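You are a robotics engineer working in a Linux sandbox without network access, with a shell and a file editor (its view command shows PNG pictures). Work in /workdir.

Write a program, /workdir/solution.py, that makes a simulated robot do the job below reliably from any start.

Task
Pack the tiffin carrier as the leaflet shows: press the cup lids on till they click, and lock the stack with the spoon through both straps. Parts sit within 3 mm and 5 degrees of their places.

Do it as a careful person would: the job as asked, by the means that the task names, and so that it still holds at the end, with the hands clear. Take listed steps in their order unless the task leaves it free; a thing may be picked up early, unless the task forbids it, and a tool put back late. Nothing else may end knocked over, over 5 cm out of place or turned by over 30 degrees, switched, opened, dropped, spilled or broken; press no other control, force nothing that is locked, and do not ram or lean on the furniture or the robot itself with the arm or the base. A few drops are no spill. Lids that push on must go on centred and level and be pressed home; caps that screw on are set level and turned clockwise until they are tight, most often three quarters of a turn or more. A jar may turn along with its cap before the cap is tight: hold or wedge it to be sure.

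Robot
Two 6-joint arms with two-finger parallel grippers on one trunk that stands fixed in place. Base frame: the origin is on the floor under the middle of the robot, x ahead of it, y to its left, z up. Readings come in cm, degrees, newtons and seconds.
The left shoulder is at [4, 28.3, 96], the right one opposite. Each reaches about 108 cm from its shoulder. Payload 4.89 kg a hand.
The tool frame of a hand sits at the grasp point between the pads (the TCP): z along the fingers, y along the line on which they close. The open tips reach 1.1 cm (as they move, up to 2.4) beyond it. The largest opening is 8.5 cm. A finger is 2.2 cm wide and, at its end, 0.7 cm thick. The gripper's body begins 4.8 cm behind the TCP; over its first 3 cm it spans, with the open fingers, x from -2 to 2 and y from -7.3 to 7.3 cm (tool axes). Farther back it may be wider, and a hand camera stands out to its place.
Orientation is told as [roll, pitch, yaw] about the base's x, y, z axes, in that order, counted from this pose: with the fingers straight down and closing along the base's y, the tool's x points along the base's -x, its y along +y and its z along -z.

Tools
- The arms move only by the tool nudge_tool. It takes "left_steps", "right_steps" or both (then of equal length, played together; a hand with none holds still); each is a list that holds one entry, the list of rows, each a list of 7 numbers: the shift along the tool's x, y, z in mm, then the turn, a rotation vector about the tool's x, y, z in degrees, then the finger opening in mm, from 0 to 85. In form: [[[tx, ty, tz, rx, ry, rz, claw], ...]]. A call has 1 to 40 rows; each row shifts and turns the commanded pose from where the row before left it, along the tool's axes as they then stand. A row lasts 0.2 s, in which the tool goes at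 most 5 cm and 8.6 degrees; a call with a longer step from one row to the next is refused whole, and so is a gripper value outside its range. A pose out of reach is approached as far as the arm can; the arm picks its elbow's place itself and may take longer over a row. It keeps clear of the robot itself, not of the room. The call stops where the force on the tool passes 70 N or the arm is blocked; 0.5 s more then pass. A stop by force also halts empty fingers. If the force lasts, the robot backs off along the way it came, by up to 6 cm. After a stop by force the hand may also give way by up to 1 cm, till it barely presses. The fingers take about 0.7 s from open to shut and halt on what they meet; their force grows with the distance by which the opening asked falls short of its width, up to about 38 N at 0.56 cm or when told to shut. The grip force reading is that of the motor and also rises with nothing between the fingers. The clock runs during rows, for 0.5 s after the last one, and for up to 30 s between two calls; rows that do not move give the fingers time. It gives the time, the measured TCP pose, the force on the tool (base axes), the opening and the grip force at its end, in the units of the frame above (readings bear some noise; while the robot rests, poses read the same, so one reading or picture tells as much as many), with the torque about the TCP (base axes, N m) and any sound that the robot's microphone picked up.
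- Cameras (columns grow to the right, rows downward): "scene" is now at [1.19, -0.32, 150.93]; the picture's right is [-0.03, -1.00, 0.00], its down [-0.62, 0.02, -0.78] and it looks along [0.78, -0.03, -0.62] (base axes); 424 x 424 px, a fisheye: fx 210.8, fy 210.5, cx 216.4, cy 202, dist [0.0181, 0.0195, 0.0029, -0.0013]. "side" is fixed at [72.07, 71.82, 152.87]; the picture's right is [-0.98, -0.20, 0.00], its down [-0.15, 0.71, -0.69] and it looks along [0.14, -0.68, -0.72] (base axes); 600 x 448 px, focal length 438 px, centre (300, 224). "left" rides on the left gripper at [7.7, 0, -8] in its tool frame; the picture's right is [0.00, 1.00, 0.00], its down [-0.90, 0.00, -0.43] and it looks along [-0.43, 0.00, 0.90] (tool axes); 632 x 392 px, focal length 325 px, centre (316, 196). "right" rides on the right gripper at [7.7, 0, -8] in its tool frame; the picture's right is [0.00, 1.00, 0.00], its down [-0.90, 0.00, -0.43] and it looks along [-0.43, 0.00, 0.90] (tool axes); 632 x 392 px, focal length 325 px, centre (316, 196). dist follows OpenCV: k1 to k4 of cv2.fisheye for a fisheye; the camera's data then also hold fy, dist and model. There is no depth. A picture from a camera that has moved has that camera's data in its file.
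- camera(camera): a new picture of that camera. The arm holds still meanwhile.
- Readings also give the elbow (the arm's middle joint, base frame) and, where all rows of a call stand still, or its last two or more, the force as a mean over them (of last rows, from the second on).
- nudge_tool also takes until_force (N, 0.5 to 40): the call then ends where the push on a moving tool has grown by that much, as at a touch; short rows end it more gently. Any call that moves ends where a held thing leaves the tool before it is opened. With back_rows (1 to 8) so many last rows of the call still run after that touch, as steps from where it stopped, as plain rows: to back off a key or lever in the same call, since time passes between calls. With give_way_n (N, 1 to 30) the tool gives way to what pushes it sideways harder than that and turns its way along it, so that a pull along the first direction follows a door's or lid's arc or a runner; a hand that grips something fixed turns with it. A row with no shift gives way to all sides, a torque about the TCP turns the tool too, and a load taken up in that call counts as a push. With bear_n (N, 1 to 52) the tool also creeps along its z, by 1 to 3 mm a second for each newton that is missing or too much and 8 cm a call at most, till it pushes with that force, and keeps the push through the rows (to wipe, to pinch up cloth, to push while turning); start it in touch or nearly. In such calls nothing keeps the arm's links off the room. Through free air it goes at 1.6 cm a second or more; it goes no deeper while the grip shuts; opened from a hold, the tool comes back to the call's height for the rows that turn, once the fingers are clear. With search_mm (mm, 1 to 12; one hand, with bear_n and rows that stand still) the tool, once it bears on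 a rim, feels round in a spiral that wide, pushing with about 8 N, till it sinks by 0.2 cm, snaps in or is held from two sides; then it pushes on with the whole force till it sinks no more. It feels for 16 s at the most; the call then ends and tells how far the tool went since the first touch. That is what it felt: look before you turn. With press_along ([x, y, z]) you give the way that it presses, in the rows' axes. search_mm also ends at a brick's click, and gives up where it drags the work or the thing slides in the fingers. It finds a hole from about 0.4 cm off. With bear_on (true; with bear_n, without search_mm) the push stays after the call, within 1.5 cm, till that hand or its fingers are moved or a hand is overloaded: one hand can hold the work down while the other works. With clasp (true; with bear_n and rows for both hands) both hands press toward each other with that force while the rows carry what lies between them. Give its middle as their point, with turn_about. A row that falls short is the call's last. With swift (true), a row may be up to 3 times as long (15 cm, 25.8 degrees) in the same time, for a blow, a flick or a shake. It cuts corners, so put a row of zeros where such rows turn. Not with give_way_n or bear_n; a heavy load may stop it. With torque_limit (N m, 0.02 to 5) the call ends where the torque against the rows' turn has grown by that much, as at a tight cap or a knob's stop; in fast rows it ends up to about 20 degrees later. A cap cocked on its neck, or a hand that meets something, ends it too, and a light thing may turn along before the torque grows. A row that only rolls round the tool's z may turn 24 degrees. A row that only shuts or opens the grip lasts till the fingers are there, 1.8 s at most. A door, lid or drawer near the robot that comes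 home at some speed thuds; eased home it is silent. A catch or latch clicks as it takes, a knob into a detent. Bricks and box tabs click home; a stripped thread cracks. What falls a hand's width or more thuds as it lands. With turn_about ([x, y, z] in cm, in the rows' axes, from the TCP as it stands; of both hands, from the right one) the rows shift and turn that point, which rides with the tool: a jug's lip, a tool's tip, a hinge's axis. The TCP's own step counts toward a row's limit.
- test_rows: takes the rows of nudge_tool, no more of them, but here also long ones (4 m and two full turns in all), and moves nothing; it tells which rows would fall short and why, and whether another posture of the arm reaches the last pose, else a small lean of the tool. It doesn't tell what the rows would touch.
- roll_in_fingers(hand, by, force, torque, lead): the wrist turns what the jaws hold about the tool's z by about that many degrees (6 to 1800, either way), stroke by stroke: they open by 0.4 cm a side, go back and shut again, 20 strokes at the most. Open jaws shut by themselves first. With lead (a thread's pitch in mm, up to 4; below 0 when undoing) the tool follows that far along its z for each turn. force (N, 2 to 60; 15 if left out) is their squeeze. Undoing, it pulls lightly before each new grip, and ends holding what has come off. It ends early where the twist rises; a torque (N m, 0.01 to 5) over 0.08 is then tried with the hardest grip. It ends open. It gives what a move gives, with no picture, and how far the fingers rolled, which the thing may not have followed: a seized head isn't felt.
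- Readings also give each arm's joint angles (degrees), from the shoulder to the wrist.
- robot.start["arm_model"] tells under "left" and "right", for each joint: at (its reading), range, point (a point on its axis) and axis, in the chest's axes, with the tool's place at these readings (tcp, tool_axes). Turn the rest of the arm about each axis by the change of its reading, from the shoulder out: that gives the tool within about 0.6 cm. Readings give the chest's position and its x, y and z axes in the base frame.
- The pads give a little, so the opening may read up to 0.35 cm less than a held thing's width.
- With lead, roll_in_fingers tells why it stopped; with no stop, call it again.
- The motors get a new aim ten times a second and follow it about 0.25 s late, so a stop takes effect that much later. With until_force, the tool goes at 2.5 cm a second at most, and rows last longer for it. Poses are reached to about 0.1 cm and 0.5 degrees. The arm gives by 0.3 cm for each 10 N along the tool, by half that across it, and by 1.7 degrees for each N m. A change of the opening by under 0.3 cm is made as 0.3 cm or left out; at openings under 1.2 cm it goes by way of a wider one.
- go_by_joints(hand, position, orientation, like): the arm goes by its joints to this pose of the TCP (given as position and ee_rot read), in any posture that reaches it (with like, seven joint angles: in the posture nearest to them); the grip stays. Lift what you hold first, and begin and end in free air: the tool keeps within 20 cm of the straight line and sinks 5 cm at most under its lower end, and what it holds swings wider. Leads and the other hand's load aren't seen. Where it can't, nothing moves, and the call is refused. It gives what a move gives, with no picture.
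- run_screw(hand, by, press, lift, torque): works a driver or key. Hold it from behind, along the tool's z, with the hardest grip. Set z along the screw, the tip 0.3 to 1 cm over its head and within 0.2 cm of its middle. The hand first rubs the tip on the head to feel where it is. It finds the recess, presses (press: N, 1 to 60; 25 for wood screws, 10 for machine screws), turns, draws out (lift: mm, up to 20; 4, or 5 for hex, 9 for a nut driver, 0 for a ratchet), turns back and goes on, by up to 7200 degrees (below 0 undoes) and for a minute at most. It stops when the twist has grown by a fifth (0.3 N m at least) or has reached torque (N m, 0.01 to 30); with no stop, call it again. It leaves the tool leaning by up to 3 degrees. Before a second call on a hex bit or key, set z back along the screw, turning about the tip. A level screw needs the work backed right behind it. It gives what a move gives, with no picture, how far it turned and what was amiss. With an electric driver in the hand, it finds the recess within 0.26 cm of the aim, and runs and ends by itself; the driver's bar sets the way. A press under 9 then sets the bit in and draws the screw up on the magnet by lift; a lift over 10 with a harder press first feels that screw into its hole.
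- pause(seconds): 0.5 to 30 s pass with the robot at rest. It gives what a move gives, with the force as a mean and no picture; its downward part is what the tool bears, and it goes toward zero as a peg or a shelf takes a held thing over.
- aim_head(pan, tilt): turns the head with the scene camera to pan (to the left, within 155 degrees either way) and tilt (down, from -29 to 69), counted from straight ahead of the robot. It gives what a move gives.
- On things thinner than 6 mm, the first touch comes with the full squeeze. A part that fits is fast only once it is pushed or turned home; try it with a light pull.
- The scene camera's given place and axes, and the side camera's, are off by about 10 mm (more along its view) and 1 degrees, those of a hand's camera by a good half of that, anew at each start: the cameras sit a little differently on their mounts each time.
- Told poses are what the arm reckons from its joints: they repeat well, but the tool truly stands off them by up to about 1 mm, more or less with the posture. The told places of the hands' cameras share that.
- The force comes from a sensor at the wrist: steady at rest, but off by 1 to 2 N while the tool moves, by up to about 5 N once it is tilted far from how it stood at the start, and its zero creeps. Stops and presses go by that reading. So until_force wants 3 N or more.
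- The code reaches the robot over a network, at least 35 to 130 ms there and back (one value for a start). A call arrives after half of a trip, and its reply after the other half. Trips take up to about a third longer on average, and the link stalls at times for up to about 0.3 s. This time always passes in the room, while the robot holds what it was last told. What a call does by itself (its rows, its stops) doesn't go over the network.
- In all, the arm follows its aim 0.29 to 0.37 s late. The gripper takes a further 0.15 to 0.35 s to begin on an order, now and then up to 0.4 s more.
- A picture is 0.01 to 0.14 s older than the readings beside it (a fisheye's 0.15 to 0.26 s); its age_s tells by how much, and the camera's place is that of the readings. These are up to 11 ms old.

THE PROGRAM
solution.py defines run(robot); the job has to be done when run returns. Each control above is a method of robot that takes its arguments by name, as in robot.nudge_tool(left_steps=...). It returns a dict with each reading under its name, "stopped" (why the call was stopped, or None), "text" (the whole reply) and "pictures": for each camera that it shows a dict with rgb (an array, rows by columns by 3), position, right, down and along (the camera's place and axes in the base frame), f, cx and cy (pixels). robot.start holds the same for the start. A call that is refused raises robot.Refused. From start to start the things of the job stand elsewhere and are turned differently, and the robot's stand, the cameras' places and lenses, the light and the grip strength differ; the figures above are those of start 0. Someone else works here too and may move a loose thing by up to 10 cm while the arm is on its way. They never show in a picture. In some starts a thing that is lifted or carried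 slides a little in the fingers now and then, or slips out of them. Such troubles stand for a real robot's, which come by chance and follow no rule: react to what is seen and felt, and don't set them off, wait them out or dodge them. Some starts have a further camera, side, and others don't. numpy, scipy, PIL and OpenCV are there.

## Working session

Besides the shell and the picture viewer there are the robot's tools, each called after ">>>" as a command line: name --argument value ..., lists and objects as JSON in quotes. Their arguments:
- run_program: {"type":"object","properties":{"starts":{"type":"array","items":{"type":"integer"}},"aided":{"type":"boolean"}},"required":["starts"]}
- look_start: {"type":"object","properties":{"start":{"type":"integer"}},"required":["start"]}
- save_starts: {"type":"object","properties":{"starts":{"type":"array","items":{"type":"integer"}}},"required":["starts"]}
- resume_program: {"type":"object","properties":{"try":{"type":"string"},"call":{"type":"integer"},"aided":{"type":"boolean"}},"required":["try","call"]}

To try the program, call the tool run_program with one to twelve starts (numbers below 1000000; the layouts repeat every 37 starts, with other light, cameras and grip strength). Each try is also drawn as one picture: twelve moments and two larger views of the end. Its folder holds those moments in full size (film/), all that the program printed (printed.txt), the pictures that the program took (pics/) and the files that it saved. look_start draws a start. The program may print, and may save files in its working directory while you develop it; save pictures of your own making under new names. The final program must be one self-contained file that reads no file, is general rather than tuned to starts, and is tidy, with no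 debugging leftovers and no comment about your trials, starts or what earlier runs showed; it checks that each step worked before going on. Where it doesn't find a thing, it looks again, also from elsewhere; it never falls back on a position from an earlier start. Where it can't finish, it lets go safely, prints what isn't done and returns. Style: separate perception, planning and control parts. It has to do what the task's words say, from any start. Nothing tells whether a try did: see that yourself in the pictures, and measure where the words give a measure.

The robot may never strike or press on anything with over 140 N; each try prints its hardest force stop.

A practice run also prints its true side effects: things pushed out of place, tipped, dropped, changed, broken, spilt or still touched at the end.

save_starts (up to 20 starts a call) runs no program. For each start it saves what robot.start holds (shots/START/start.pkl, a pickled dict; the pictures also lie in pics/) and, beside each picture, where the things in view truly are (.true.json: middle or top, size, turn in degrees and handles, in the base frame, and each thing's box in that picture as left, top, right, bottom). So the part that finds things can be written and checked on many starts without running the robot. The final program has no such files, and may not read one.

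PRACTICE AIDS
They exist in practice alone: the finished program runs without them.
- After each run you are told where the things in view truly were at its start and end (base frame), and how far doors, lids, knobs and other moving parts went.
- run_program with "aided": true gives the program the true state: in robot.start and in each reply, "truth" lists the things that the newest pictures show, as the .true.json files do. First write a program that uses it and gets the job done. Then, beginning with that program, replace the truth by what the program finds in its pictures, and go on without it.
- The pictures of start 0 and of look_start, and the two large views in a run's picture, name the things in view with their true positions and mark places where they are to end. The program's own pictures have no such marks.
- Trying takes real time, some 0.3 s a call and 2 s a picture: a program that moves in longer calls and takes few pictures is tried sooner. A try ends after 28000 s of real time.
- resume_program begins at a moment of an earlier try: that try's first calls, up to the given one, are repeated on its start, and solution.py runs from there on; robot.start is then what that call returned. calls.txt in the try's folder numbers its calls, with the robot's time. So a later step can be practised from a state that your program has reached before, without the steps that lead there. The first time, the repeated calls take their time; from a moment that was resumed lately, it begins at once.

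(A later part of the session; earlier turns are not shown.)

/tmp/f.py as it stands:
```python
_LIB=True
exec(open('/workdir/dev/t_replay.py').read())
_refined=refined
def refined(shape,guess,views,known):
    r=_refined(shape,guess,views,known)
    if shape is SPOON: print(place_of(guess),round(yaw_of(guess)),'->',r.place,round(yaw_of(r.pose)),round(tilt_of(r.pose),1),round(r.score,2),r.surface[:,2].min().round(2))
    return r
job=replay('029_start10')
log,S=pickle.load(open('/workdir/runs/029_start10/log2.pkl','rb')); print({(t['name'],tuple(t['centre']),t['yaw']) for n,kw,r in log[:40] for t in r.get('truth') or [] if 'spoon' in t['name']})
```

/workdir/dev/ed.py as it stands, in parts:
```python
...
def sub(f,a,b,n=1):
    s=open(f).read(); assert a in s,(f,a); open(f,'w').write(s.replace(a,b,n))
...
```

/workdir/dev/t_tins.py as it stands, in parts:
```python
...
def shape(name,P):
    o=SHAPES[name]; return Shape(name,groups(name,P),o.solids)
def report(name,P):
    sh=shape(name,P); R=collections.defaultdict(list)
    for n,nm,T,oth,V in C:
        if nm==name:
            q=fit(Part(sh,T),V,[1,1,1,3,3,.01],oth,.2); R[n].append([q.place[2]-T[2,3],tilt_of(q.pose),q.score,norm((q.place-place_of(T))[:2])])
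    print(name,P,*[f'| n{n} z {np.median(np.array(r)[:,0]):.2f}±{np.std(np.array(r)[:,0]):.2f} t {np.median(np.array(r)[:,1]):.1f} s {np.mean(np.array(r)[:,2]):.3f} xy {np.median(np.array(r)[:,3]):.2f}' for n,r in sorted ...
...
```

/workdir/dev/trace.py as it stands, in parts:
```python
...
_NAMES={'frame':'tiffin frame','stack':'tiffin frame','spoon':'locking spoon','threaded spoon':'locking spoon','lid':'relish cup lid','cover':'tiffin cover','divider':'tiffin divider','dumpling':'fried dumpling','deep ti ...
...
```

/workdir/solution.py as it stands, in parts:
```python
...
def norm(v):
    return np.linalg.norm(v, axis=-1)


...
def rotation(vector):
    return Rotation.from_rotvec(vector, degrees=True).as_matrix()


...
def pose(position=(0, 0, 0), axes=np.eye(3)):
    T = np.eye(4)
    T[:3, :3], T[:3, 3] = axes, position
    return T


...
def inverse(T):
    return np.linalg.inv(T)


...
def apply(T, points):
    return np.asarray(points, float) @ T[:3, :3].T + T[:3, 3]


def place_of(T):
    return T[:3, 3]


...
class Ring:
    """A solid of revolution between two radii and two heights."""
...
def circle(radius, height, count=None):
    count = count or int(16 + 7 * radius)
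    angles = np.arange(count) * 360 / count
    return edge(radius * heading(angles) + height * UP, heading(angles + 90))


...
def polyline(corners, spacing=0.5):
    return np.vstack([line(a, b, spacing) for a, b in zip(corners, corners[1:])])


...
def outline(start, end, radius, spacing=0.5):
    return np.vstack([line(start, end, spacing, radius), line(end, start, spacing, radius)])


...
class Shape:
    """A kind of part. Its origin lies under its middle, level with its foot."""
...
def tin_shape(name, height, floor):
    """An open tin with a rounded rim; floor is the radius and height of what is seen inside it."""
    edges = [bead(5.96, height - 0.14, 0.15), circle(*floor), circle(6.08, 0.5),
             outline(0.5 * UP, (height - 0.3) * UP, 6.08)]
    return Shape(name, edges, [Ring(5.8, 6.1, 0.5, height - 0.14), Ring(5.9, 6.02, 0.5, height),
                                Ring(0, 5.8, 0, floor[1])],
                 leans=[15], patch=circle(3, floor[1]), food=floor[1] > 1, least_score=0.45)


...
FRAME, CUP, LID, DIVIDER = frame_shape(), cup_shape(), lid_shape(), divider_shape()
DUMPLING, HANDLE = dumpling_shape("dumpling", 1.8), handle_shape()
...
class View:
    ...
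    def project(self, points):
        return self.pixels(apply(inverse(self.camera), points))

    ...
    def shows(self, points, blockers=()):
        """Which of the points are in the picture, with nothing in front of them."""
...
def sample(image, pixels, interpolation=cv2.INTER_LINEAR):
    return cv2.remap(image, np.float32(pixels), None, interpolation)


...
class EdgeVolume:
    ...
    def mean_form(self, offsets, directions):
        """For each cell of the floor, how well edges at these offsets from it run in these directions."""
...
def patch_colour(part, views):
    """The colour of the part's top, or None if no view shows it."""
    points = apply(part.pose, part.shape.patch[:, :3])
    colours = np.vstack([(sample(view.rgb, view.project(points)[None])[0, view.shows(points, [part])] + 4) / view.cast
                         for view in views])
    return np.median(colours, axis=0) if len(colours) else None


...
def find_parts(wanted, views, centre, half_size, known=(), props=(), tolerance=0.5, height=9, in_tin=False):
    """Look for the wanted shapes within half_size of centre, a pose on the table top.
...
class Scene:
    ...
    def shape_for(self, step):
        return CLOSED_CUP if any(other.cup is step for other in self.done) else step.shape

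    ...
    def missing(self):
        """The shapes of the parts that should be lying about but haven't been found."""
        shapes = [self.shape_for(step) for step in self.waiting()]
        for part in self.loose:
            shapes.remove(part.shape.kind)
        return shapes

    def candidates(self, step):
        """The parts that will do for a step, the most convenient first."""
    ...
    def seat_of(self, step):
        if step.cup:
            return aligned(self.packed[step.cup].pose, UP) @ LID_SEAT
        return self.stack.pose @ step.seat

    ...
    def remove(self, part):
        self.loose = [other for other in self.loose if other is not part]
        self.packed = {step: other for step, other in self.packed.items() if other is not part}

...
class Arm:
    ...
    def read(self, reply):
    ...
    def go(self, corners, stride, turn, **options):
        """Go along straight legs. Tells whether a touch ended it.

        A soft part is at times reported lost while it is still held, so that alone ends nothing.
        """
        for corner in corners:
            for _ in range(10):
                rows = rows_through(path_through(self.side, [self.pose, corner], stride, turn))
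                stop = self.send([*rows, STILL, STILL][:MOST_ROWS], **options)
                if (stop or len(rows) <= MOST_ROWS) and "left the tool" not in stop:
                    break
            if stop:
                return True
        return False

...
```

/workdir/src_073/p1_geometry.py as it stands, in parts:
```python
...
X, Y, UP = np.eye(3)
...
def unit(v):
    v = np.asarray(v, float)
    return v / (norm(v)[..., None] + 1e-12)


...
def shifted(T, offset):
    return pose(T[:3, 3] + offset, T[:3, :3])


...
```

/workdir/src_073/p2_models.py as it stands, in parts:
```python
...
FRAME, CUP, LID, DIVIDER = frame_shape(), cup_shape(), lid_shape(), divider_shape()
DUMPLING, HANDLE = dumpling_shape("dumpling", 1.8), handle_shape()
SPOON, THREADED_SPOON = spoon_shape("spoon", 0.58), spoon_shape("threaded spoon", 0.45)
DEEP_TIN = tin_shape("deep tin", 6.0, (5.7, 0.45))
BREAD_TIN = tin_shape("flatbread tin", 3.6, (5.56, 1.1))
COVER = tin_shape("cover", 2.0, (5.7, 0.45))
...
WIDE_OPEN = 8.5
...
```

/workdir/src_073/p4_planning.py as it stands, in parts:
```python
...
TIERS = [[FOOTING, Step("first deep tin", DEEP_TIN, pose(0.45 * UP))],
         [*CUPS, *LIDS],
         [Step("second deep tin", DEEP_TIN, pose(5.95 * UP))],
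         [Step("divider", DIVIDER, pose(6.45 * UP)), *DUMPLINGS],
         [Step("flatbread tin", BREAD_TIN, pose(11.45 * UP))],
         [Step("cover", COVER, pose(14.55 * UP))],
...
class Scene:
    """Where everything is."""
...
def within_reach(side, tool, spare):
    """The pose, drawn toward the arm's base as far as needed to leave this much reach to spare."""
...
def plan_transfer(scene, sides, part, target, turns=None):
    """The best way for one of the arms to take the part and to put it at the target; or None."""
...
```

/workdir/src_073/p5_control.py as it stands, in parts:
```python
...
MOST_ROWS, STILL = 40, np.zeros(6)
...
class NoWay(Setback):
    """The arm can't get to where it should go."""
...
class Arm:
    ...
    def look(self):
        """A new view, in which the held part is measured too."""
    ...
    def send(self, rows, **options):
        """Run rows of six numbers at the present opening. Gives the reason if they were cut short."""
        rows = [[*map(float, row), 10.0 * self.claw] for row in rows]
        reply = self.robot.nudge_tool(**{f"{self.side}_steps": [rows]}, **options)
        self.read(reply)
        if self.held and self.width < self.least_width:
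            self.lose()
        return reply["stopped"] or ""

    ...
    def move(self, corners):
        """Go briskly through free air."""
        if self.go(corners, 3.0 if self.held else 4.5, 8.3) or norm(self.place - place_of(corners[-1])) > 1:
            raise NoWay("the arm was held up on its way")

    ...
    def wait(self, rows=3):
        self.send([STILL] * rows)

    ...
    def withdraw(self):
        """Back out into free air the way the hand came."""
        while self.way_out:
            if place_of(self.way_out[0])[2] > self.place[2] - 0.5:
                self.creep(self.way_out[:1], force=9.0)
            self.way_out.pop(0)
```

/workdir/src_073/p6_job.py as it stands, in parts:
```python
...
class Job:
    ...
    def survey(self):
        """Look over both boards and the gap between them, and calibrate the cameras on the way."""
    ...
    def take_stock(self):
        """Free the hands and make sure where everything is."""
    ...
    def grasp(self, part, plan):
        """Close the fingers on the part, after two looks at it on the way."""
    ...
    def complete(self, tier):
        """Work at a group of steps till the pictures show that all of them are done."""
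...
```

```bash
cd /workdir; cat build.sh; ./build.sh; awk 'length>115{print FILENAME": "FNR": "length": "$0}' src/*.py | cut -c1-170; python3 - <<'E'
import ast,re,collections
s=open('/workdir/solution.py').read(); t=ast.parse(s)
names=set()
for n in ast.walk(t):
    if isinstance(n,(ast.FunctionDef,ast.ClassDef)): names.add(n.name)
    if isinstance(n,ast.Name) and isinstance(n.ctx,ast.Store): names.add(n.id)
    if isinstance(n,ast.Attribute) and isinstance(n.ctx,ast.Store): names.add(n.attr)
    if isinstance(n,ast.arg): names.add(n.arg)
print([n for n in names if len(re.findall(r'\b'+n+r'\b',s))<2])
# unused locals / args
for f in ast.walk(t):
    if isinstance(f,ast.FunctionDef):
        st={n.id for n in ast.walk(f) if isinstance(n,ast.Name) and isinstance(n.ctx,ast.Store)}|{a.arg for a in f.args.args}
        ld={n.id for n in ast.walk(f) if isinstance(n,ast.Name) and isinstance(n.ctx,ast.Load)}
        u=st-ld-{'_','self'}
        if u: print(f.name,u)
E
python3 -m pyflakes solution.py 2>&1 | head; sed -n 1,200p dev/trace.py | cut -c1-200 | tail -40
```

```text
#!/bin/bash
cd /workdir; cat src/p[1-6]*.py > solution.py; for f in "$@"; do cat dev/$f.py >> solution.py; done; python3 -c "import ast;ast.parse(open('solution.py').read())"
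src/p2_models.py: 172: 119:     solids = [Ring(0, radius, middle - half, middle + half) for radius, half in ((0.7, 1.8), (1.5, 1.15), (1.85, 0.5))]
src/p2_models.py: 257: 117: HANDLE_EDGES = [*(polyline([(-7.4, -1.7, z), (-7.4, 1.7, z), (7.4, 1.7, z), (7.4, -1.7, z)]) for z in (-0.05, 0.42)),
src/p3_perception.py: 268: 116:     lens.correction = max([lens.correction @ pads @ pose(axes=rotation(swing)) @ inverse(pads) for swing in swings],
src/p3_perception.py: 359: 116:         return np.min([self.mean_form(cells[group], samples[group, 3:6]) for group in groups if len(group)], axis=0)
src/p3_perception.py: 383: 120:                 cv2.circle(best, np.int32(place_of(T @ doubt)[1::-1] / self.CELL + 0.5), int(1.2 / self.CELL), -1.0, -1)
src/p3_perception.py: 409: 118:     colours = np.vstack([(sample(view.rgb, view.project(points)[None])[0, view.shows(points, [part])] + 4) / view.cast
src/p4_planning.py: 187: 122:             if part.shape is self.shape_for(step) and step.shape not in (LID, DUMPLING) and part in self.candidates(step):
src/p6_job.py: 122: 119:         finds = find_parts(scene.missing(), self.stack_views, floor, 8, known, [scene.stack], tolerance=3, in_tin=True)
src/p6_job.py: 525: 116:         """Put down what is held, straight below the hand if there is no better place, and take both hands clear."""
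[]
mean_form {'target'}
python3.13: No module named pyflakes
    for st,p in sc.packed.items():
        e=inverse(sc.stack.pose@st.seat)@p.pose; t=_true(p); tr=''
        if t and t0:
            F=level_pose(t0[0],yaw_of(sc.stack.pose)+wrapped(t0[1]-yaw_of(sc.stack.pose),180)); tr=f'true {apply(inverse(F@st.seat),t[0])} {t[2]}'
        _say(f'  SEAT {st.name} s{p.score:.2f} off {place_of(e)} tilt {tilt_of(e):.1f} yaw {wrapped(yaw_of(e),p.shape.period or .001):.1f} misfit {misfit(p,sc.seat_of(st)):.2f}',tr)
_wrap(Job,'__init__',after=_restore)
_wrap(Job,'survey',after=lambda j,r,m:_RESUME or _say('survey missing',[s.name for s in j.scene.missing()],[round(float(b.score),2) for b in j.scene.boards],'\n   ',{k:step_of(a.lens.correction) for k
_wrap(Job,'grasp',before=lambda j,p,plan:_say(f'PICK {p.shape.name} {p.place} {plan.side} slant {180-tilt_of(plan.grasp):.0f} merit {plan.merit:.2f} t={_t.time()-_R.t0:.0f} sim={_R.time:.0f}'))
_wrap(Job,'follow',after=lambda j,r,m,p,v,*a:_say('   follow',len(v),r,_err(p),_RAW[0]) if len(v)==2 or not r else None)
_fit=fit
def fit(part,views,freedom,*a,**k):
    r=_fit(part,views,freedom,*a,**k)
    if list(freedom[:3])==[1,1,.3]: _say('   stack',len(views),_err(r))
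    elif list(freedom[:3])==[2,2,.1] or (part.shape.name!='stack' and len(views)==3 and freedom[2]==2 and k=={} and len(a)==2): _RAW[0]=f'raw s{r.score:.2f} z {r.place[2]:.2f} t {tilt_of(r.pose):.1f}'
    return r
_RAW=['']
_wrap(Job,'find_stack',after=lambda j,r,m:_say('FOUND STACK',_err(j.scene.stack or j.scene.loose[-1])))
_wrap(Arm,'feel',after=lambda a,r,m,c,f,s:s==.07 and _say('   thread hit',r,f'short {a.short_of(_J.scene.seat_of(LOCK)):.2f}',(a.place-place_of(c[0])),'tip',apply(inverse(_J.scene.seat_of(LOCK))@a.pos
_complete,_survey=Job.complete,Job.survey
Job.complete=lambda j,t:None if t[-1] in j.scene.done else _complete(j,t)
Job.survey=lambda j:None if j.scene else _survey(j)
_wrap(Arm,'look',before=lambda a:a.held and a.held.pose.copy(),after=lambda a,v,m:a.held and _say('   held',_err(v.held),'moved',step_of(a.held.pose@inverse(m))))
_wrap(Arm,'lower',after=lambda a,r,m,goal,*k:_say(f'   lowered {r:.2f} miss {a.place-place_of(goal)} F {a.force} w {a.width}'))
_roll_of=roll_of
def roll_of(d,views):
    r=_roll_of(d,views); _say('ROLL',r,len(views),_err(d)); return r
_wrap(Job,'inspect',after=_insp)
_wrap(Job,'take_stock',after=lambda j,r,m:(_state(j),_say('  stock')))
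_wrap(Job,'look_over',before=lambda j,spot,t:_say('look over',spot,[s.name for s in j.scene.missing()]),after=lambda j,r,m,*a:_say('   now missing',[s.name for s in j.scene.missing()],_err(j.scene.loo
_run=run
def run(robot):
    global _R,_RESUME
    _R=_Rec(robot); t=robot.start.get('time_s',1e9)
    if _RESUMES and t>0: _RESUME=_RESUMES[min(_RESUMES,key=lambda k:abs(k-t))]
    with open('out.txt','w') as f, _cl.redirect_stdout(f):
        try: _run(_R)
        except Exception: print(_tb.format_exc())
        _say(f'END t={_t.time()-_R.t0:.0f} cpu={_t.process_time():.0f} sim={_R.time:.0f}')
    _pk.dump((_R.log,_S),open('log2.pkl','wb'))
    print(''.join(l for l in open('out.txt') if l.startswith(('Setback','Stopped','The ','Traceback')))[-600:])
```

```bash
cd /workdir; cat dev/ed.py; python3 - <<'E'
exec(open('/workdir/dev/ed.py').read())
sub(p2,'''    solids = [Ring(0, radius, middle - half, middle + half) for radius, half in ((0.7, 1.8), (1.5, 1.15), (1.85, 0.5))]
''','''    solids = [Ring(0, radius, middle - half, middle + half)
              for radius, half in ((0.7, 1.8), (1.5, 1.15), (1.85, 0.5))]
''')
sub(p2,'''    return Shape(name, edges, [Ring(5.8, 6.1, 0.5, height - 0.14), Ring(5.9, 6.02, 0.5, height),
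                                Ring(0, 5.8, 0, floor[1])],
                 leans=[15], patch=circle(3, floor[1]), food=floor[1] > 1, least_score=0.45)
''','''    solids = [Ring(5.8, 6.1, 0.5, height - 0.14), Ring(5.9, 6.02, 0.5, height), Ring(0, 5.8, 0, floor[1])]
    return Shape(name, edges, solids, leans=[15], patch=circle(3, floor[1]), food=floor[1] > 1, least_score=0.45)
''')
sub(p2,'''HANDLE_EDGES = [*(polyline([(-7.4, -1.7, z), (-7.4, 1.7, z), (7.4, 1.7, z), (7.4, -1.7, z)]) for z in (-0.05, 0.42)),
                *(outline((4.55 * x, 1.32 * y, 0.5), (4.07 * x, 1.16 * y, 4.0), 0.18)
                  for x in (-1, 1) for y in (-1, 1)), outline((-3, 0, 4.7), (3, 0, 4.7), 0.75)]
''','''HANDLE_EDGES = [
    *(polyline([(-7.4, -1.7, z), (-7.4, 1.7, z), (7.4, 1.7, z), (7.4, -1.7, z)]) for z in (-0.05, 0.42)),
    *(outline((4.55 * x, 1.32 * y, 0.5), (4.07 * x, 1.16 * y, 4.0), 0.18) for x in (-1, 1) for y in (-1, 1)),
    outline((-3, 0, 4.7), (3, 0, 4.7), 0.75)]
''')
sub(p3,'''    lens.correction = max([lens.correction @ pads @ pose(axes=rotation(swing)) @ inverse(pads) for swing in swings],
                          key=agreement)
''','''    corrections = [lens.correction @ pads @ pose(axes=rotation(swing)) @ inverse(pads) for swing in swings]
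    lens.correction = max(corrections, key=agreement)
''')
sub(p3,'''        return np.min([self.mean_form(cells[group], samples[group, 3:6]) for group in groups if len(group)], axis=0)
''','''        scores = [self.mean_form(cells[group], samples[group, 3:6]) for group in groups if len(group)]
        return np.min(scores, axis=0)
''')
sub(p3,'''                cv2.circle(best, np.int32(place_of(T @ doubt)[1::-1] / self.CELL + 0.5), int(1.2 / self.CELL), -1.0, -1)
''','''                cell = np.int32(place_of(T @ doubt)[1::-1] / self.CELL + 0.5)
                cv2.circle(best, cell, int(1.2 / self.CELL), -1.0, -1)
''')
sub(p3,'''    points = apply(part.pose, part.shape.patch[:, :3])
    colours = np.vstack([(sample(view.rgb, view.project(points)[None])[0, view.shows(points, [part])] + 4) / view.cast
                         for view in views])
''','''    def colours_in(view):
        return (sample(view.rgb, view.project(points)[None])[0, view.shows(points, [part])] + 4) / view.cast

    points = apply(part.pose, part.shape.patch[:, :3])
    colours = np.vstack([colours_in(view) for view in views])
''')
sub(p4,'''            if part.shape is self.shape_for(step) and step.shape not in (LID, DUMPLING) and part in self.candidates(step):
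                if norm((part.place - place_of(self.seat_of(step)))[:2]) < 2.5:
                    self.remove(part)
                    self.packed[step] = part
                    return True
''','''            if part.shape is not self.shape_for(step) or step.shape in (LID, DUMPLING):
                continue
            if part in self.candidates(step) and norm((part.place - place_of(self.seat_of(step)))[:2]) < 2.5:
                self.remove(part)
                self.packed[step] = part
                return True
''')
sub(p6,'''        finds = find_parts(scene.missing(), self.stack_views, floor, 8, known, [scene.stack], tolerance=3, in_tin=True)
''','''        finds = find_parts(scene.missing(), self.stack_views, floor, 8, known, [scene.stack], tolerance=3,
                           in_tin=True)
''')
sub(p6,'''"""Put down what is held, straight below the hand if there is no better place, and take both hands clear."""''','''"""Put down what is held, at worst straight below the hand, and take both hands clear."""''')
sub(p5,'''        A soft part is at times reported lost while it is still held, so that alone ends nothing.
''','''        Whether a held part is lost is judged by the opening and the pictures, not by the robot's report.
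''')
E
./build.sh; awk 'length>115' solution.py; sed -n '/^def run/,$p' solution.py
```

```text
p1='/workdir/src/p1_geometry.py';p2='/workdir/src/p2_models.py'; p3='/workdir/src/p3_perception.py'; p4='/workdir/src/p4_planning.py'; p5='/workdir/src/p5_control.py'; p6='/workdir/src/p6_job.py'; tr='/workdir/dev/trace.py'
def sub(f,a,b,n=1):
    s=open(f).read(); assert a in s,(f,a); open(f,'w').write(s.replace(a,b,n))
def cut(f,a,b,new):
    s=open(f).read(); i=s.index(a); j=s.index(b,i) if b else len(s); open(f,'w').write(s[:i]+new+s[j:])
def run(robot):
    job = Job(robot)
    try:
        job.do()
        print("The carrier is packed and locked.")
    except (Setback, Unfinished, robot.Refused) as trouble:
        done = job.scene.done if job.scene else []
        print(f"Stopped: {trouble}. Not done:", ", ".join(step.name for step in STEPS if step not in done))
    if job.scene:
        for step in job.scene.askew:
            print(f"The {step.name} seems to be more than 3 mm or 5 degrees off its place.")
        job.leave()
```

```bash
cd /workdir; python3 - <<'E'
exec(open('/workdir/dev/ed.py').read())
sub(p5,'''        reply = self.robot.nudge_tool(**{f"{self.side}_steps": [rows]}, **options)
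''','''        try:
            reply = self.robot.nudge_tool(**{f"{self.side}_steps": [rows]}, **options)
        except self.robot.Refused as refusal:
            raise NoWay(f"a move was refused ({refusal})") from refusal
''')
sub(p6,'''    except (Setback, Unfinished, robot.Refused) as trouble:
''','''    except Exception as trouble:  # whatever it is, the hands are to end empty and clear
''')
sub(tr,'''_run=run
''','''_do=Job.do
def _do2(j):
    try: _do(j)
    except (Setback,Unfinished): raise
    except Exception: print(_tb.format_exc()); raise
Job.do=_do2
_run=run
''')
E
sed -n 1,62p dev/trace.py | cut -c1-220
```

```text
# ---- dev only
import time as _t, traceback as _tb, contextlib as _cl, pickle as _pk
np.set_printoptions(precision=2,suppress=True,linewidth=220)
_NAMES={'frame':'tiffin frame','stack':'tiffin frame','spoon':'locking spoon','threaded spoon':'locking spoon','lid':'relish cup lid','cover':'tiffin cover','divider':'tiffin divider','dumpling':'fried dumpling','deep ti
_SHAPES={v.name:v for v in list(globals().values()) if isinstance(v,Shape)}
_RESUME=None; _RESUMES={}
class _Rec:
    def __init__(s,robot):
        s._r=robot; s.start=robot.start; s.Refused=robot.Refused; s.log=[('start',{},robot.start)]; s.truth=robot.start.get('truth') or []; s.t0=_t.time(); s.time=0
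    def __getattr__(s,n):
        f=getattr(s._r,n)
        def g(**kw):
            r=f(**kw); s.time=r.get('time_s',s.time)
            if r.get('truth') and n=='camera': s.truth=r['truth']
            q=dict(r); q['pictures']={k:{**p,'rgb':None} for k,p in r.get('pictures',{}).items()}
            s.log.append((n,kw,q))
            if r.get('stopped') and 'by as much as was asked' not in r['stopped'] or r.get('heard'): _say('   REPLY',(r.get('stopped') or '')[:130],r.get('heard',''))
            return r
        return g
def _say(*a): print(f'[{len(_R.log)-1}]',*a,flush=True)
def _true(part,truth=None):
    c=[t for t in (truth or _R.truth) if t['name']==_NAMES.get(part.shape.name)]
    if not c: return None
    t=min(c,key=lambda t:norm(np.array(t['centre'])-part.middle)); c=np.array(t['centre'],float); c[2]-=t['size'][2]/2
    if 'spoon' in part.shape.name: c[2]+=.5
    if part.shape is DIVIDER: c=c-1.35*heading(t['yaw']+90)
    return c,t['yaw'],t['tilt']
def _err(part):
    t=_true(part); s=f'{part.shape.name} s{part.score:.2f} tilt {tilt_of(part.pose):.1f}'
    if t is None or norm(part.place-t[0])>4: return s+f' at {part.place}'
    per=part.shape.period or (180 if part.shape.name=='stack' else 0)
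    return s+f'/{t[2]} err {part.place-t[0]}'+(f' yaw {wrapped(yaw_of(part.pose)-t[1],per):.1f}' if per else '')
def _wrap(cls,name,before=None,after=None):
    f=getattr(cls,name,None)
    if f is None: return
    def g(s,*a,**k):
        m=before(s,*a,**k) if before else None
        r=f(s,*a,**k)
        if after: after(s,r,m,*a,**k)
        return r
    setattr(cls,name,g)
def _state(j):
    sc=j.scene; P=lambda p:(p.shape.name,p.pose.tolist(),float(p.score),float(p.redness))
    _S.append((len(_R.log)-1,dict(boards=[b.pose.tolist() for b in sc.boards],loose=[P(p) for p in sc.loose],stack=sc.stack and sc.stack.pose.tolist(),packed={s.name:P(p) for s,p in sc.packed.items()},done=[s.name for s 
        arms={k:(a.lens.correction.tolist(),a.lens.told_mount.tolist(),a.bias.tolist(),float(a.claw)) for k,a in j.arms.items()},ready=j.ready,busy=j.busy.side),{k:(a.lens.correction,0) for k,a in j.arms.items()}))
    _pk.dump((_R.log,_S),open('log2.pkl','wb'))
def _restore(j,r,m,robot):
    global _J; _J=j
    d=_RESUME
    if not d: return
    ST={s.name:s for s in STEPS}; P=lambda t:Part(_SHAPES[t[0]],np.array(t[1]),t[2],t[3])
    j.scene=sc=Scene([Part(b,np.array(T)) for b,T in zip(BOARDS,d['boards'])]); sc.loose=[P(t) for t in d['loose']]; j.origin=sc.table
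    sc.done=[ST[n] for n in d['done']]; sc.packed={ST[n]:P(t) for n,t in d['packed'].items()}
    if d['stack']:
        sc.stack=Part(FRAME,np.array(d['stack']))
        for s in sc.done[1:]:
            if s.shape.radius>6: sc.stack.shape=joined('stack',sc.stack.shape,s.shape,s.seat,period=180,rests=[0],doubts=FRAME.doubts,least_score=FRAME.least_score)
    for k,(c,z,b,claw) in d['arms'].items():
        a=j.arms[k]; a.lens.correction,a.bias,a.claw=np.array(c),np.array(b),claw; a.read(robot.start); a.lens.told_mount,a.lens.count=(np.array(z) if z else MOUNT),100
    j.ready,j.busy=d['ready'],j.arms[d['busy']]
```

```bash
cd /workdir; cat > dev/droptest.py <<'E'
_LOST=[]
_missing=Scene.missing
def _miss(sc):
    m=_missing(sc)
    for s in _LOST:
        if s in m: m.remove(s)
    return m
Scene.missing=_miss
def _tr(shape,p):
    c=[t for t in _R.truth if t['name']==_NAMES.get(shape.name)]
    if not c: return 'not in view'
    t=min(c,key=lambda t:norm(np.array(t['centre'])-p)); return f"{np.array(t['centre'])-p} tilt {t['tilt']}"
def _recover(j):
    for k in range(6):
        try: j.take_stock(); return 'ok'
        except Setback as s: print('  Setback',s); j.doubtful=[j.busy.place]
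        except Unfinished as s:
            m=j.scene.missing()
            _LOST.extend(m); return f'UNFINISHED {s}'
    return 'STUCK'
def _droptest(j):
    rng=np.random.default_rng(int(abs(j.robot.start['right_position'][1])*100))
    j.survey(); j.complete(TIERS[0][:1]); sc=j.scene
    for shape in _ORDER:
        parts=[p for p in sc.loose if p.shape is shape]
        if not parts: continue
        part=parts[rng.integers(len(parts))]
        try:
            plan=plan_transfer(sc,j.ready,part,sc.stack.pose@pose(.45*UP if shape not in (SPOON,HANDLE) else [19.8*(shape is SPOON),0,16.9]))
            if plan is None: continue
            arm=j.grasp(part,plan); arm.withdraw()
            h=rng.uniform(12,21); goal=shifted(arm.pose,(h-((arm.pose@arm.held.pose)[2,3]-75.6))*UP)
            goal=within_reach(arm.side,goal,1); arm.move([goal]); moving=rng.random()<.4
            d=arm.pose[:3,:3].T@unit((sc.stack.place-arm.place)*[1,1,0])*30*moving
            w=min(85,arm.width*10+9); arm.held=None
            arm.claw=w/10; arm.send([[*d,0,0,0]]*3+[STILL]*4); arm.claw=WIDE_OPEN; arm.wait(5); arm.look()
            first=_tr(shape,part.middle); j.doubtful=[arm.place]
            res=_recover(j)
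            print('DROP',shape.name,f'h {h:.0f}',int(moving),'from',part.place,'->',first,'|',res,'|',_tr(shape,part.middle),flush=True)
            if res=='STUCK': return
        except Setback as s:
            j.doubtful=[j.busy.place]; print('DROP',shape.name,'setback',s,_recover(j))
_ORDER=[SPOON,DIVIDER,COVER,BREAD_TIN,DEEP_TIN,LID,HANDLE,DIVIDER,SPOON,COVER,DUMPLING,CUP]
_do=_droptest
E
./build.sh trace droptest
```

```text
(no output)
```

>>> run_program --starts '[2,3,5,7,8,9,10,12]' --aided true

```text
start 2: the program ran to its end; ended at 845 s after 427 calls; force stops 0; side effects: tiffin roti was dropped, not set down; tiffin cover was dropped, not set down; tiffin deep was dropped, not set down; tiffin cup was dropped, not set down; picture: runs/075_start2/film.png
truly, at the start (base frame, cm): tiffin frame middle [83.4, 4.6, 83.2], turned -35.0 degrees; deep tiffin tin middle [74.0, 25.7, 78.6], turned 56.0 degrees; tiffin cover middle [76.0, 44.1, 76.6], turned 105.0 degrees; flatbread tin middle [97.0, 45.5, 77.4], turned -163.0 degrees; relish cup middle [69.8, -32.1, 77.1], turned -130.0 degrees; tiffin divider middle [87.5, -46.4, 76.5], turned -138.0 degrees; fried dumpling middle [77.0, -41.2, 77.4], turned -85.0 degrees; relish cup middle [71.0, -24.3, 77.1], turned 90.0 degrees; deep tiffin tin middle [92.0, 27.5, 78.6], turned 101.0 degrees; fried dumpling middle [85.9, -22.8, 77.4], turned 130.0 degrees; tiffin handle middle [92.5, -21.5, 79.1], turned -90.0 degrees; relish cup middle [69.8, -41.9, 77.1], turned -97.0 degrees; fried dumpling middle [84.8, -15.8, 77.4], turned 3.0 degrees; locking spoon middle [98.3, -25.0, 76.7], turned -90.0 degrees; relish cup lid middle [78.7, -16.5, 76.7], turned 90.0 degrees; relish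 cup lid middle [78.7, -24.3, 76.7], turned 90.0 degrees
truly, at the end (base frame, cm): tiffin frame middle [74.9, 1.6, 83.2], turned -89.0 degrees; deep tiffin tin middle [74.2, 19.0, 78.6], turned 60.0 degrees; tiffin cover middle [76.1, 45.2, 76.6], turned 103.0 degrees; flatbread tin middle [96.4, 45.7, 77.4], turned -164.0 degrees; relish cup middle [69.8, -32.1, 77.1], turned -130.0 degrees; tiffin divider middle [83.6, -52.3, 75.8], turned -175.0 degrees; fried dumpling middle [77.0, -41.2, 77.4], turned -85.0 degrees; relish cup middle [71.6, -20.1, 77.1], turned 103.0 degrees; deep tiffin tin middle [92.0, 27.5, 78.6], turned 101.0 degrees; fried dumpling middle [85.9, -22.8, 77.4], turned 130.0 degrees; tiffin handle middle [91.0, -19.1, 79.1], turned -90.0 degrees; relish cup middle [69.8, -41.9, 77.1], turned -97.0 degrees; fried dumpling middle [84.8, -15.7, 77.4], turned 5.0 degrees; locking spoon middle [101.7, -25.2, 75.1], turned -100.0 degrees; relish cup lid middle [78.7, -16.5, 76.7], turned 90.0 degrees; relish cup lid middle [78.6, -24.4, 76.7], turned 90.0 degrees
The carrier is packed and locked.

start 3: the program ran to its end; ended at 707 s after 361 calls; force stops 0; side effects: none; picture: runs/075_start3/film.png
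truly, at the start (base frame, cm): tiffin frame middle [77.9, -7.8, 83.2], turned -35.0 degrees; deep tiffin tin middle [65.4, 11.5, 78.6], turned -168.0 degrees; tiffin cover middle [66.2, 28.5, 76.6], turned 175.0 degrees; flatbread tin middle [83.8, 40.9, 77.3], turned 44.0 degrees; relish cup middle [65.3, -38.7, 77.1], turned 18.0 degrees; tiffin divider middle [80.5, -47.3, 77.4], turned -7.0 degrees; fried dumpling middle [80.8, -21.6, 77.4], turned 90.0 degrees; relish cup middle [65.9, -29.9, 77.1], turned 90.0 degrees; deep tiffin tin middle [82.9, 15.8, 78.6], turned -130.0 degrees; fried dumpling middle [80.8, -28.4, 77.4], turned 130.0 degrees; tiffin handle middle [87.4, -27.1, 79.1], turned -90.0 degrees; relish cup middle [64.8, -47.7, 77.1], turned -10.0 degrees; fried dumpling middle [93.0, -47.5, 77.4], turned -60.0 degrees; locking spoon middle [93.2, -30.5, 76.7], turned -90.0 degrees; relish cup lid middle [73.6, -22.1, 76.7], turned 90.0 degrees; relish cup lid middle [73.6, -29.9, 76.7], turned 90.0 degrees
truly, at the end (base frame, cm): tiffin frame middle [69.8, -5.5, 83.2], turned -78.0 degrees; deep tiffin tin middle [65.1, 11.7, 78.6], turned -167.0 degrees; tiffin cover middle [65.8, 28.4, 76.6], turned 175.0 degrees; flatbread tin middle [83.9, 27.5, 77.4], turned 37.0 degrees; relish cup middle [65.3, -38.7, 77.1], turned 18.0 degrees; tiffin divider middle [79.4, -40.9, 77.4], turned -7.0 degrees; fried dumpling middle [80.8, -21.6, 77.4], turned 90.0 degrees; relish cup middle [65.9, -29.9, 77.1], turned 90.0 degrees; deep tiffin tin middle [74.6, 6.3, 80.4], turned -123.0 degrees; fried dumpling middle [80.8, -28.4, 77.4], turned 130.0 degrees; tiffin handle middle [87.4, -27.1, 79.1], turned -90.0 degrees; relish cup middle [64.8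, -47.7, 77.1], turned -10.0 degrees; fried dumpling middle [93.0, -47.5, 77.4], turned -60.0 degrees; locking spoon middle [93.3, -29.1, 75.7], turned -116.0 degrees; relish cup lid middle [73.6, -22.1, 76.7], turned 90.0 degrees; relish cup lid middle [73.6, -29.9, 76.7], turned 90.0 degrees
Traceback (most recent call last):
Stopped: 'NoneType' object has no attribute 'pose'. Not done: frame, first deep tin, green relish, red relish, yellow relish, lid of the green relish, lid of the red relish, lid of the yellow relish, second deep tin, divider, dumpling 1, dumpling 2, dumpling 3, flatbread tin, cover, handle, spoon

start 5: the program ran to its end; ended at 866 s after 413 calls; force stops 0; side effects: none; picture: runs/075_start5/film.png
truly, at the start (base frame, cm): tiffin frame middle [86.7, -4.2, 83.2], turned -108.0 degrees; deep tiffin tin middle [65.9, 19.6, 78.6], turned -114.0 degrees; tiffin cover middle [69.2, 40.1, 76.6], turned 123.0 degrees; flatbread tin middle [88.9, 42.0, 77.4], turned -161.0 degrees; relish cup middle [65.0, -22.1, 77.1], turned -62.0 degrees; tiffin divider middle [88.2, -47.2, 77.4], turned -174.0 degrees; fried dumpling middle [74.2, -21.0, 77.4], turned -81.0 degrees; relish cup middle [65.9, -28.9, 77.1], turned 90.0 degrees; deep tiffin tin middle [83.0, 17.6, 78.6], turned -179.0 degrees; fried dumpling middle [80.3, -21.7, 77.4], turned -69.0 degrees; tiffin handle middle [87.4, -26.0, 79.1], turned -90.0 degrees; relish cup middle [69.0, -36.7, 77.1], turned -80.0 degrees; fried dumpling middle [75.8, -39.7, 77.4], turned 66.0 degrees; locking spoon middle [93.2, -29.4, 76.7], turned -90.0 degrees; relish cup lid middle [64.9, -43.1, 76.7], turned -89.0 degrees; relish cup lid middle [73.0, -29.8, 76.7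], turned 180.0 degrees
truly, at the end (base frame, cm): tiffin frame middle [69.9, -1.7, 83.2], turned -89.0 degrees; deep tiffin tin middle [66.8, 15.1, 78.6], turned -114.0 degrees; tiffin cover middle [69.2, 39.6, 76.6], turned 124.0 degrees; flatbread tin middle [88.2, 40.5, 77.4], turned -161.0 degrees; relish cup middle [65.0, -22.1, 77.1], turned -62.0 degrees; tiffin divider middle [88.4, -47.3, 77.4], turned -167.0 degrees; fried dumpling middle [74.2, -21.0, 77.4], turned -81.0 degrees; relish cup middle [65.9, -28.9, 77.1], turned 90.0 degrees; deep tiffin tin middle [83.0, 17.6, 78.6], turned -179.0 degrees; fried dumpling middle [80.3, -21.7, 77.4], turned -69.0 degrees; tiffin handle middle [87.4, -26.0, 79.1], turned -90.0 degrees; relish cup middle [68.9, -36.7, 77.1], turned -81.0 degrees; fried dumpling middle [75.8, -39.9, 77.4], turned 65.0 degrees; locking spoon middle [90.2, -29.4, 75.8], turned -94.0 degrees; relish cup lid middle [73.2, -35.7, 76.9], turned -73.0 degrees; relish cup lid middle [73.0, -29.8, 76.7], turned 180.0 degrees
The carrier is packed and locked.

start 7: the program ran to its end; ended at 1043 s after 558 calls; force stops 0; side effects: tiffin cup on the floor; tiffin cup was dropped, not set down; tiffin handle was dropped, not set down; tiffin cover was dropped, not set down; tiffin middle was dropped, not set down; tiffin roti was dropped, not set down; picture: runs/075_start7/film.png
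truly, at the start (base frame, cm): tiffin frame middle [79.2, -4.4, 83.2], turned -62.0 degrees; deep tiffin tin middle [68.9, 16.8, 78.6], turned -158.0 degrees; tiffin cover middle [67.4, 41.5, 76.6], turned 173.0 degrees; flatbread tin middle [87.3, 38.1, 77.4], turned 34.0 degrees; relish cup middle [66.0, -21.5, 77.1], turned 90.0 degrees; tiffin divider middle [84.7, -41.3, 77.4], turned 0.0 degrees; fried dumpling middle [82.0, -25.2, 77.4], turned 14.0 degrees; relish cup middle [64.9, -44.1, 77.1], turned 87.0 degrees; deep tiffin tin middle [85.6, 20.4, 78.6], turned 93.0 degrees; fried dumpling middle [66.7, -30.0, 77.4], turned 33.0 degrees; tiffin handle middle [87.5, -26.5, 79.1], turned -90.0 degrees; relish cup middle [72.0, -40.5, 77.1], turned -61.0 degrees; fried dumpling middle [80.9, -34.6, 77.4], turned 170.0 degrees; locking spoon middle [93.3, -29.9, 76.7], turned -90.0 degrees; relish cup lid middle [75.9, -17.6, 76.3], turned -129.0 degrees; relish cup lid middle [73.7, -29.3, 76.7], turned 90.0 degrees
truly, at the end (base frame, cm): tiffin frame middle [69.4, -3.3, 83.2], turned -88.0 degrees; deep tiffin tin middle [68.9, 16.8, 78.6], turned -158.0 degrees; tiffin cover middle [67.2, 39.9, 76.6], turned 170.0 degrees; flatbread tin middle [87.3, 38.6, 77.4], turned 36.0 degrees; relish cup middle [11.5, -31.5, 1.5], turned -14.0 degrees; tiffin divider middle [83.6, -39.3, 77.4], turned 7.0 degrees; fried dumpling middle [82.0, -25.2, 77.4], turned 14.0 degrees; relish cup middle [64.9, -44.1, 77.1], turned 87.0 degrees; deep tiffin tin middle [85.5, 20.0, 78.6], turned 96.0 degrees; fried dumpling middle [66.7, -30.0, 77.4], turned 33.0 degrees; tiffin handle middle [98.8, -10.5, 76.7], turned -91.0 degrees; relish cup middle [72.0, -40.5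, 77.1], turned -61.0 degrees; fried dumpling middle [78.0, -41.0, 77.5], turned -179.0 degrees; locking spoon middle [89.7, -26.9, 76.1], turned -108.0 degrees; relish cup lid middle [75.9, -17.6, 76.3], turned -129.0 degrees; relish cup lid middle [73.7, -29.3, 76.7], turned 90.0 degrees
The carrier is packed and locked.

start 8: the program ran to its end; ended at 963 s after 498 calls; force stops 0; side effects: tiffin roti was dropped, not set down; tiffin handle was dropped, not set down; tiffin middle was dropped, not set down; tiffin cover was dropped, not set down; picture: runs/075_start8/film.png
truly, at the start (base frame, cm): tiffin frame middle [72.3, -2.3, 83.2], turned 4.0 degrees; deep tiffin tin middle [71.5, 19.0, 78.6], turned 89.0 degrees; tiffin cover middle [65.0, 38.0, 76.6], turned -55.0 degrees; flatbread tin middle [87.4, 34.4, 77.4], turned 89.0 degrees; relish cup middle [66.0, -21.5, 77.1], turned 90.0 degrees; tiffin divider middle [85.6, -49.5, 77.4], turned -173.0 degrees; fried dumpling middle [80.9, -21.0, 77.4], turned 90.0 degrees; relish cup middle [66.0, -29.3, 77.1], turned 90.0 degrees; deep tiffin tin middle [87.1, 18.8, 78.6], turned 89.0 degrees; fried dumpling middle [80.7, -34.8, 77.4], turned 167.0 degrees; tiffin handle middle [87.5, -26.5, 79.1], turned -90.0 degrees; relish cup middle [74.6, -49.8, 76.5], turned 170.0 degrees; fried dumpling middle [65.5, -38.9, 77.4], turned 53.0 degrees; locking spoon middle [93.3, -29.9, 76.7], turned -90.0 degrees; relish cup lid middle [74.2, -19.3, 76.7], turned -43.0 degrees; relish cup lid middle [73.7, -29.3, 76.7], turned 90.0 degrees
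truly, at the end (base frame, cm): tiffin frame middle [70.5, -3.5, 83.2], turned -89.0 degrees; deep tiffin tin middle [71.5, 19.0, 78.6], turned 89.0 degrees; tiffin cover middle [63.2, 33.0, 76.3], turned -60.0 degrees; flatbread tin middle [87.2, 34.0, 77.4], turned 88.0 degrees; relish cup middle [66.0, -21.5, 77.1], turned 90.0 degrees; tiffin divider middle [85.3, -50.7, 76.9], turned -173.0 degrees; fried dumpling middle [78.1, 6.9, 76.0], turned 31.0 degrees; relish cup middle [66.0, -29.3, 77.1], turned 89.0 degrees; deep tiffin tin middle [85.2, 16.0, 78.6], turned 89.0 degrees; fried dumpling middle [80.7, -34.8, 77.4], turned 167.0 degrees; tiffin handle middle [87.5, -26.5, 79.1], turned -86.0 degrees; relish cup middle [74.6, -49.9, 76.5], turned 170.0 degrees; fried dumpling middle [65.5, -38.9, 77.4], turned 53.0 degrees; locking spoon middle [91.3, -30.4, 76.3], turned -86.0 degrees; relish cup lid middle [74.2, -19.3, 76.7], turned -43.0 degrees; relish cup lid middle [73.7, -29.3, 76.7], turned 90.0 degrees
Setback: the carrier isn't where it was.
The carrier is packed and locked.

start 9: the program ran to its end; ended at 681 s after 366 calls; force stops 0; side effects: none; picture: runs/075_start9/film.png
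truly, at the start (base frame, cm): tiffin frame middle [82.3, -2.5, 83.2], turned -75.0 degrees; deep tiffin tin middle [77.4, 23.8, 78.6], turned 7.0 degrees; tiffin cover middle [74.5, 41.3, 76.6], turned -175.0 degrees; flatbread tin middle [94.9, 39.6, 77.4], turned -154.0 degrees; relish cup middle [69.9, -18.4, 77.1], turned 91.0 degrees; tiffin divider middle [70.9, -43.8, 77.4], turned 104.0 degrees; fried dumpling middle [84.8, -17.7, 77.4], turned 91.0 degrees; relish cup middle [81.9, -44.8, 77.1], turned 160.0 degrees; deep tiffin tin middle [92.3, 18.7, 78.6], turned 90.0 degrees; fried dumpling middle [84.8, -24.5, 77.4], turned 131.0 degrees; tiffin handle middle [91.4, -23.2, 79.1], turned -89.0 degrees; relish cup middle [71.0, -28.5, 77.1], turned 15.0 degrees; fried dumpling middle [84.9, -31.3, 77.4], turned 171.0 degrees; locking spoon middle [97.2, -26.6, 76.7], turned -89.0 degrees; relish cup lid middle [77.0, -20.8, 76.7], turned 7.0 degrees; relish cup lid middle [90.6, -44.2, 76.7], turned 66.0 degrees
truly, at the end (base frame, cm): tiffin frame middle [75.0, -1.9, 83.2], turned -92.0 degrees; deep tiffin tin middle [77.4, 23.8, 78.6], turned 7.0 degrees; tiffin cover middle [74.9, 39.0, 76.6], turned -175.0 degrees; flatbread tin middle [94.1, 39.2, 77.4], turned -155.0 degrees; relish cup middle [69.9, -18.4, 77.1], turned 91.0 degrees; tiffin divider middle [71.6, -39.0, 77.4], turned 106.0 degrees; fried dumpling middle [84.8, -17.7, 77.4], turned 91.0 degrees; relish cup middle [81.9, -44.8, 77.1], turned 160.0 degrees; deep tiffin tin middle [90.7, 23.6, 78.6], turned 90.0 degrees; fried dumpling middle [84.8, -24.5, 77.4], turned 131.0 degrees; tiffin handle middle [92.7, -19.8, 77.4], turned -98.0 degrees; relish cup middle [71.0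, -28.5, 77.1], turned 15.0 degrees; fried dumpling middle [84.9, -31.3, 77.4], turned 171.0 degrees; locking spoon middle [96.7, -25.8, 77.2], turned -97.0 degrees; relish cup lid middle [77.0, -20.8, 76.7], turned 7.0 degrees; relish cup lid middle [89.2, -43.1, 76.7], turned 65.0 degrees
The carrier is packed and locked.

start 10: the program ran to its end; ended at 1344 s after 740 calls; force stops 0; side effects: tiffin roti was dropped, not set down; tiffin middle was dropped, not set down; tiffin cover was dropped, not set down; tiffin cup was dropped, not set down; tiffin handle was dropped, not set down; picture: runs/075_start10/film.png
truly, at the start (base frame, cm): tiffin frame middle [84.9, -2.6, 83.2], turned 122.0 degrees; deep tiffin tin middle [66.3, 14.7, 78.6], turned -172.0 degrees; tiffin cover middle [67.8, 33.1, 76.6], turned 49.0 degrees; flatbread tin middle [86.6, 41.1, 77.4], turned -43.0 degrees; relish cup middle [67.0, -20.5, 77.1], turned -164.0 degrees; tiffin divider middle [88.2, -50.8, 76.6], turned 123.0 degrees; fried dumpling middle [80.9, -21.0, 77.4], turned 90.0 degrees; relish cup middle [64.5, -32.7, 77.1], turned -177.0 degrees; deep tiffin tin middle [86.4, 19.2, 78.6], turned 91.0 degrees; fried dumpling middle [80.9, -27.8, 77.4], turned 130.0 degrees; tiffin handle middle [87.5, -26.5, 79.1], turned -90.0 degrees; relish cup middle [64.8, -42.7, 77.1], turned -146.0 degrees; fried dumpling middle [74.0, -36.3, 77.4], turned -59.0 degrees; locking spoon middle [93.3, -30.0, 76.7], turned -90.0 degrees; relish cup lid middle [74.3, -17.2, 76.0], turned -77.0 degrees; relish cup lid middle [73.7, -29.3, 76.7], turned 90.0 degrees
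truly, at the end (base frame, cm): tiffin frame middle [70.1, -3.3, 83.2], turned 90.0 degrees; deep tiffin tin middle [66.3, 14.7, 78.6], turned -172.0 degrees; tiffin cover middle [68.0, 30.7, 76.6], turned 47.0 degrees; flatbread tin middle [86.1, 38.9, 77.4], turned -44.0 degrees; relish cup middle [66.9, -20.5, 77.1], turned -165.0 degrees; tiffin divider middle [94.3, -46.7, 78.2], turned 107.0 degrees; fried dumpling middle [80.8, -20.9, 77.4], turned 87.0 degrees; relish cup middle [64.5, -32.7, 77.1], turned -167.0 degrees; deep tiffin tin middle [86.3, 18.6, 78.6], turned 90.0 degrees; fried dumpling middle [76.1, -34.9, 77.5], turned -103.0 degrees; tiffin handle middle [76.3, -24.9, 77.4], turned -44.0 degrees; relish cup middle [64.8, -42.7, 77.1], turned -146.0 degrees; fried dumpling middle [72.9, -37.5, 77.6], turned -54.0 degrees; locking spoon middle [95.6, -24.7, 76.5], turned -54.0 degrees; relish cup lid middle [74.3, -17.2, 76.0], turned -76.0 degrees; relish cup lid middle [72.6, -26.6, 76.7], turned 85.0 degrees
The carrier is packed and locked.

start 12: the program ran to its end; ended at 1087 s after 585 calls; force stops 0; side effects: tiffin middle was dropped, not set down; tiffin cup was dropped, not set down; tiffin roti was dropped, not set down; tiffin cover was dropped, not set down; picture: runs/075_start12/film.png
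truly, at the start (base frame, cm): tiffin frame middle [84.8, -9.9, 83.2], turned -60.0 degrees; deep tiffin tin middle [76.4, 14.8, 78.6], turned 89.0 degrees; tiffin cover middle [79.1, 31.1, 76.6], turned -104.0 degrees; flatbread tin middle [99.4, 37.6, 77.3], turned 126.0 degrees; relish cup middle [69.8, -23.9, 77.1], turned 89.0 degrees; tiffin divider middle [93.4, -51.8, 77.4], turned -11.0 degrees; fried dumpling middle [84.7, -23.7, 77.4], turned 89.0 degrees; relish cup middle [69.7, -31.7, 77.1], turned 89.0 degrees; deep tiffin tin middle [92.3, 8.0, 78.6], turned -178.0 degrees; fried dumpling middle [84.8, -32.7, 77.4], turned -8.0 degrees; tiffin handle middle [91.2, -29.3, 79.1], turned -91.0 degrees; relish cup middle [69.5, -39.5, 77.1], turned 89.0 degrees; fried dumpling middle [76.3, -31.2, 77.4], turned -169.0 degrees; locking spoon middle [97.0, -32.8, 76.7], turned -91.0 degrees; relish cup lid middle [77.5, -24.1, 76.7], turned 89.0 degrees; relish cup lid middle [74.1, -47.4, 76.7], turned 127.0 degrees
truly, at the end (base frame, cm): tiffin frame middle [74.8, -6.7, 83.2], turned -91.0 degrees; deep tiffin tin middle [76.5, 14.8, 78.6], turned 89.0 degrees; tiffin cover middle [79.3, 27.4, 76.6], turned -106.0 degrees; flatbread tin middle [96.6, 38.8, 77.0], turned 138.0 degrees; relish cup middle [70.7, -24.0, 77.1], turned 86.0 degrees; tiffin divider middle [89.2, -55.6, 75.8], turned -5.0 degrees; fried dumpling middle [84.7, -23.5, 77.4], turned 89.0 degrees; relish cup middle [69.7, -31.7, 77.1], turned 89.0 degrees; deep tiffin tin middle [88.2, 9.8, 78.6], turned -179.0 degrees; fried dumpling middle [84.8, -32.7, 77.4], turned -8.0 degrees; tiffin handle middle [90.4, -31.6, 79.1], turned -105.0 degrees; relish cup middle [69.5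, -39.5, 77.1], turned 89.0 degrees; fried dumpling middle [76.3, -31.2, 77.4], turned -169.0 degrees; locking spoon middle [102.1, -36.0, 75.2], turned -176.0 degrees; relish cup lid middle [77.5, -24.1, 76.7], turned 89.0 degrees; relish cup lid middle [74.0, -39.9, 77.2], turned 113.0 degrees
Setback: the frame isn't where it was.
The carrier is packed and locked.
```

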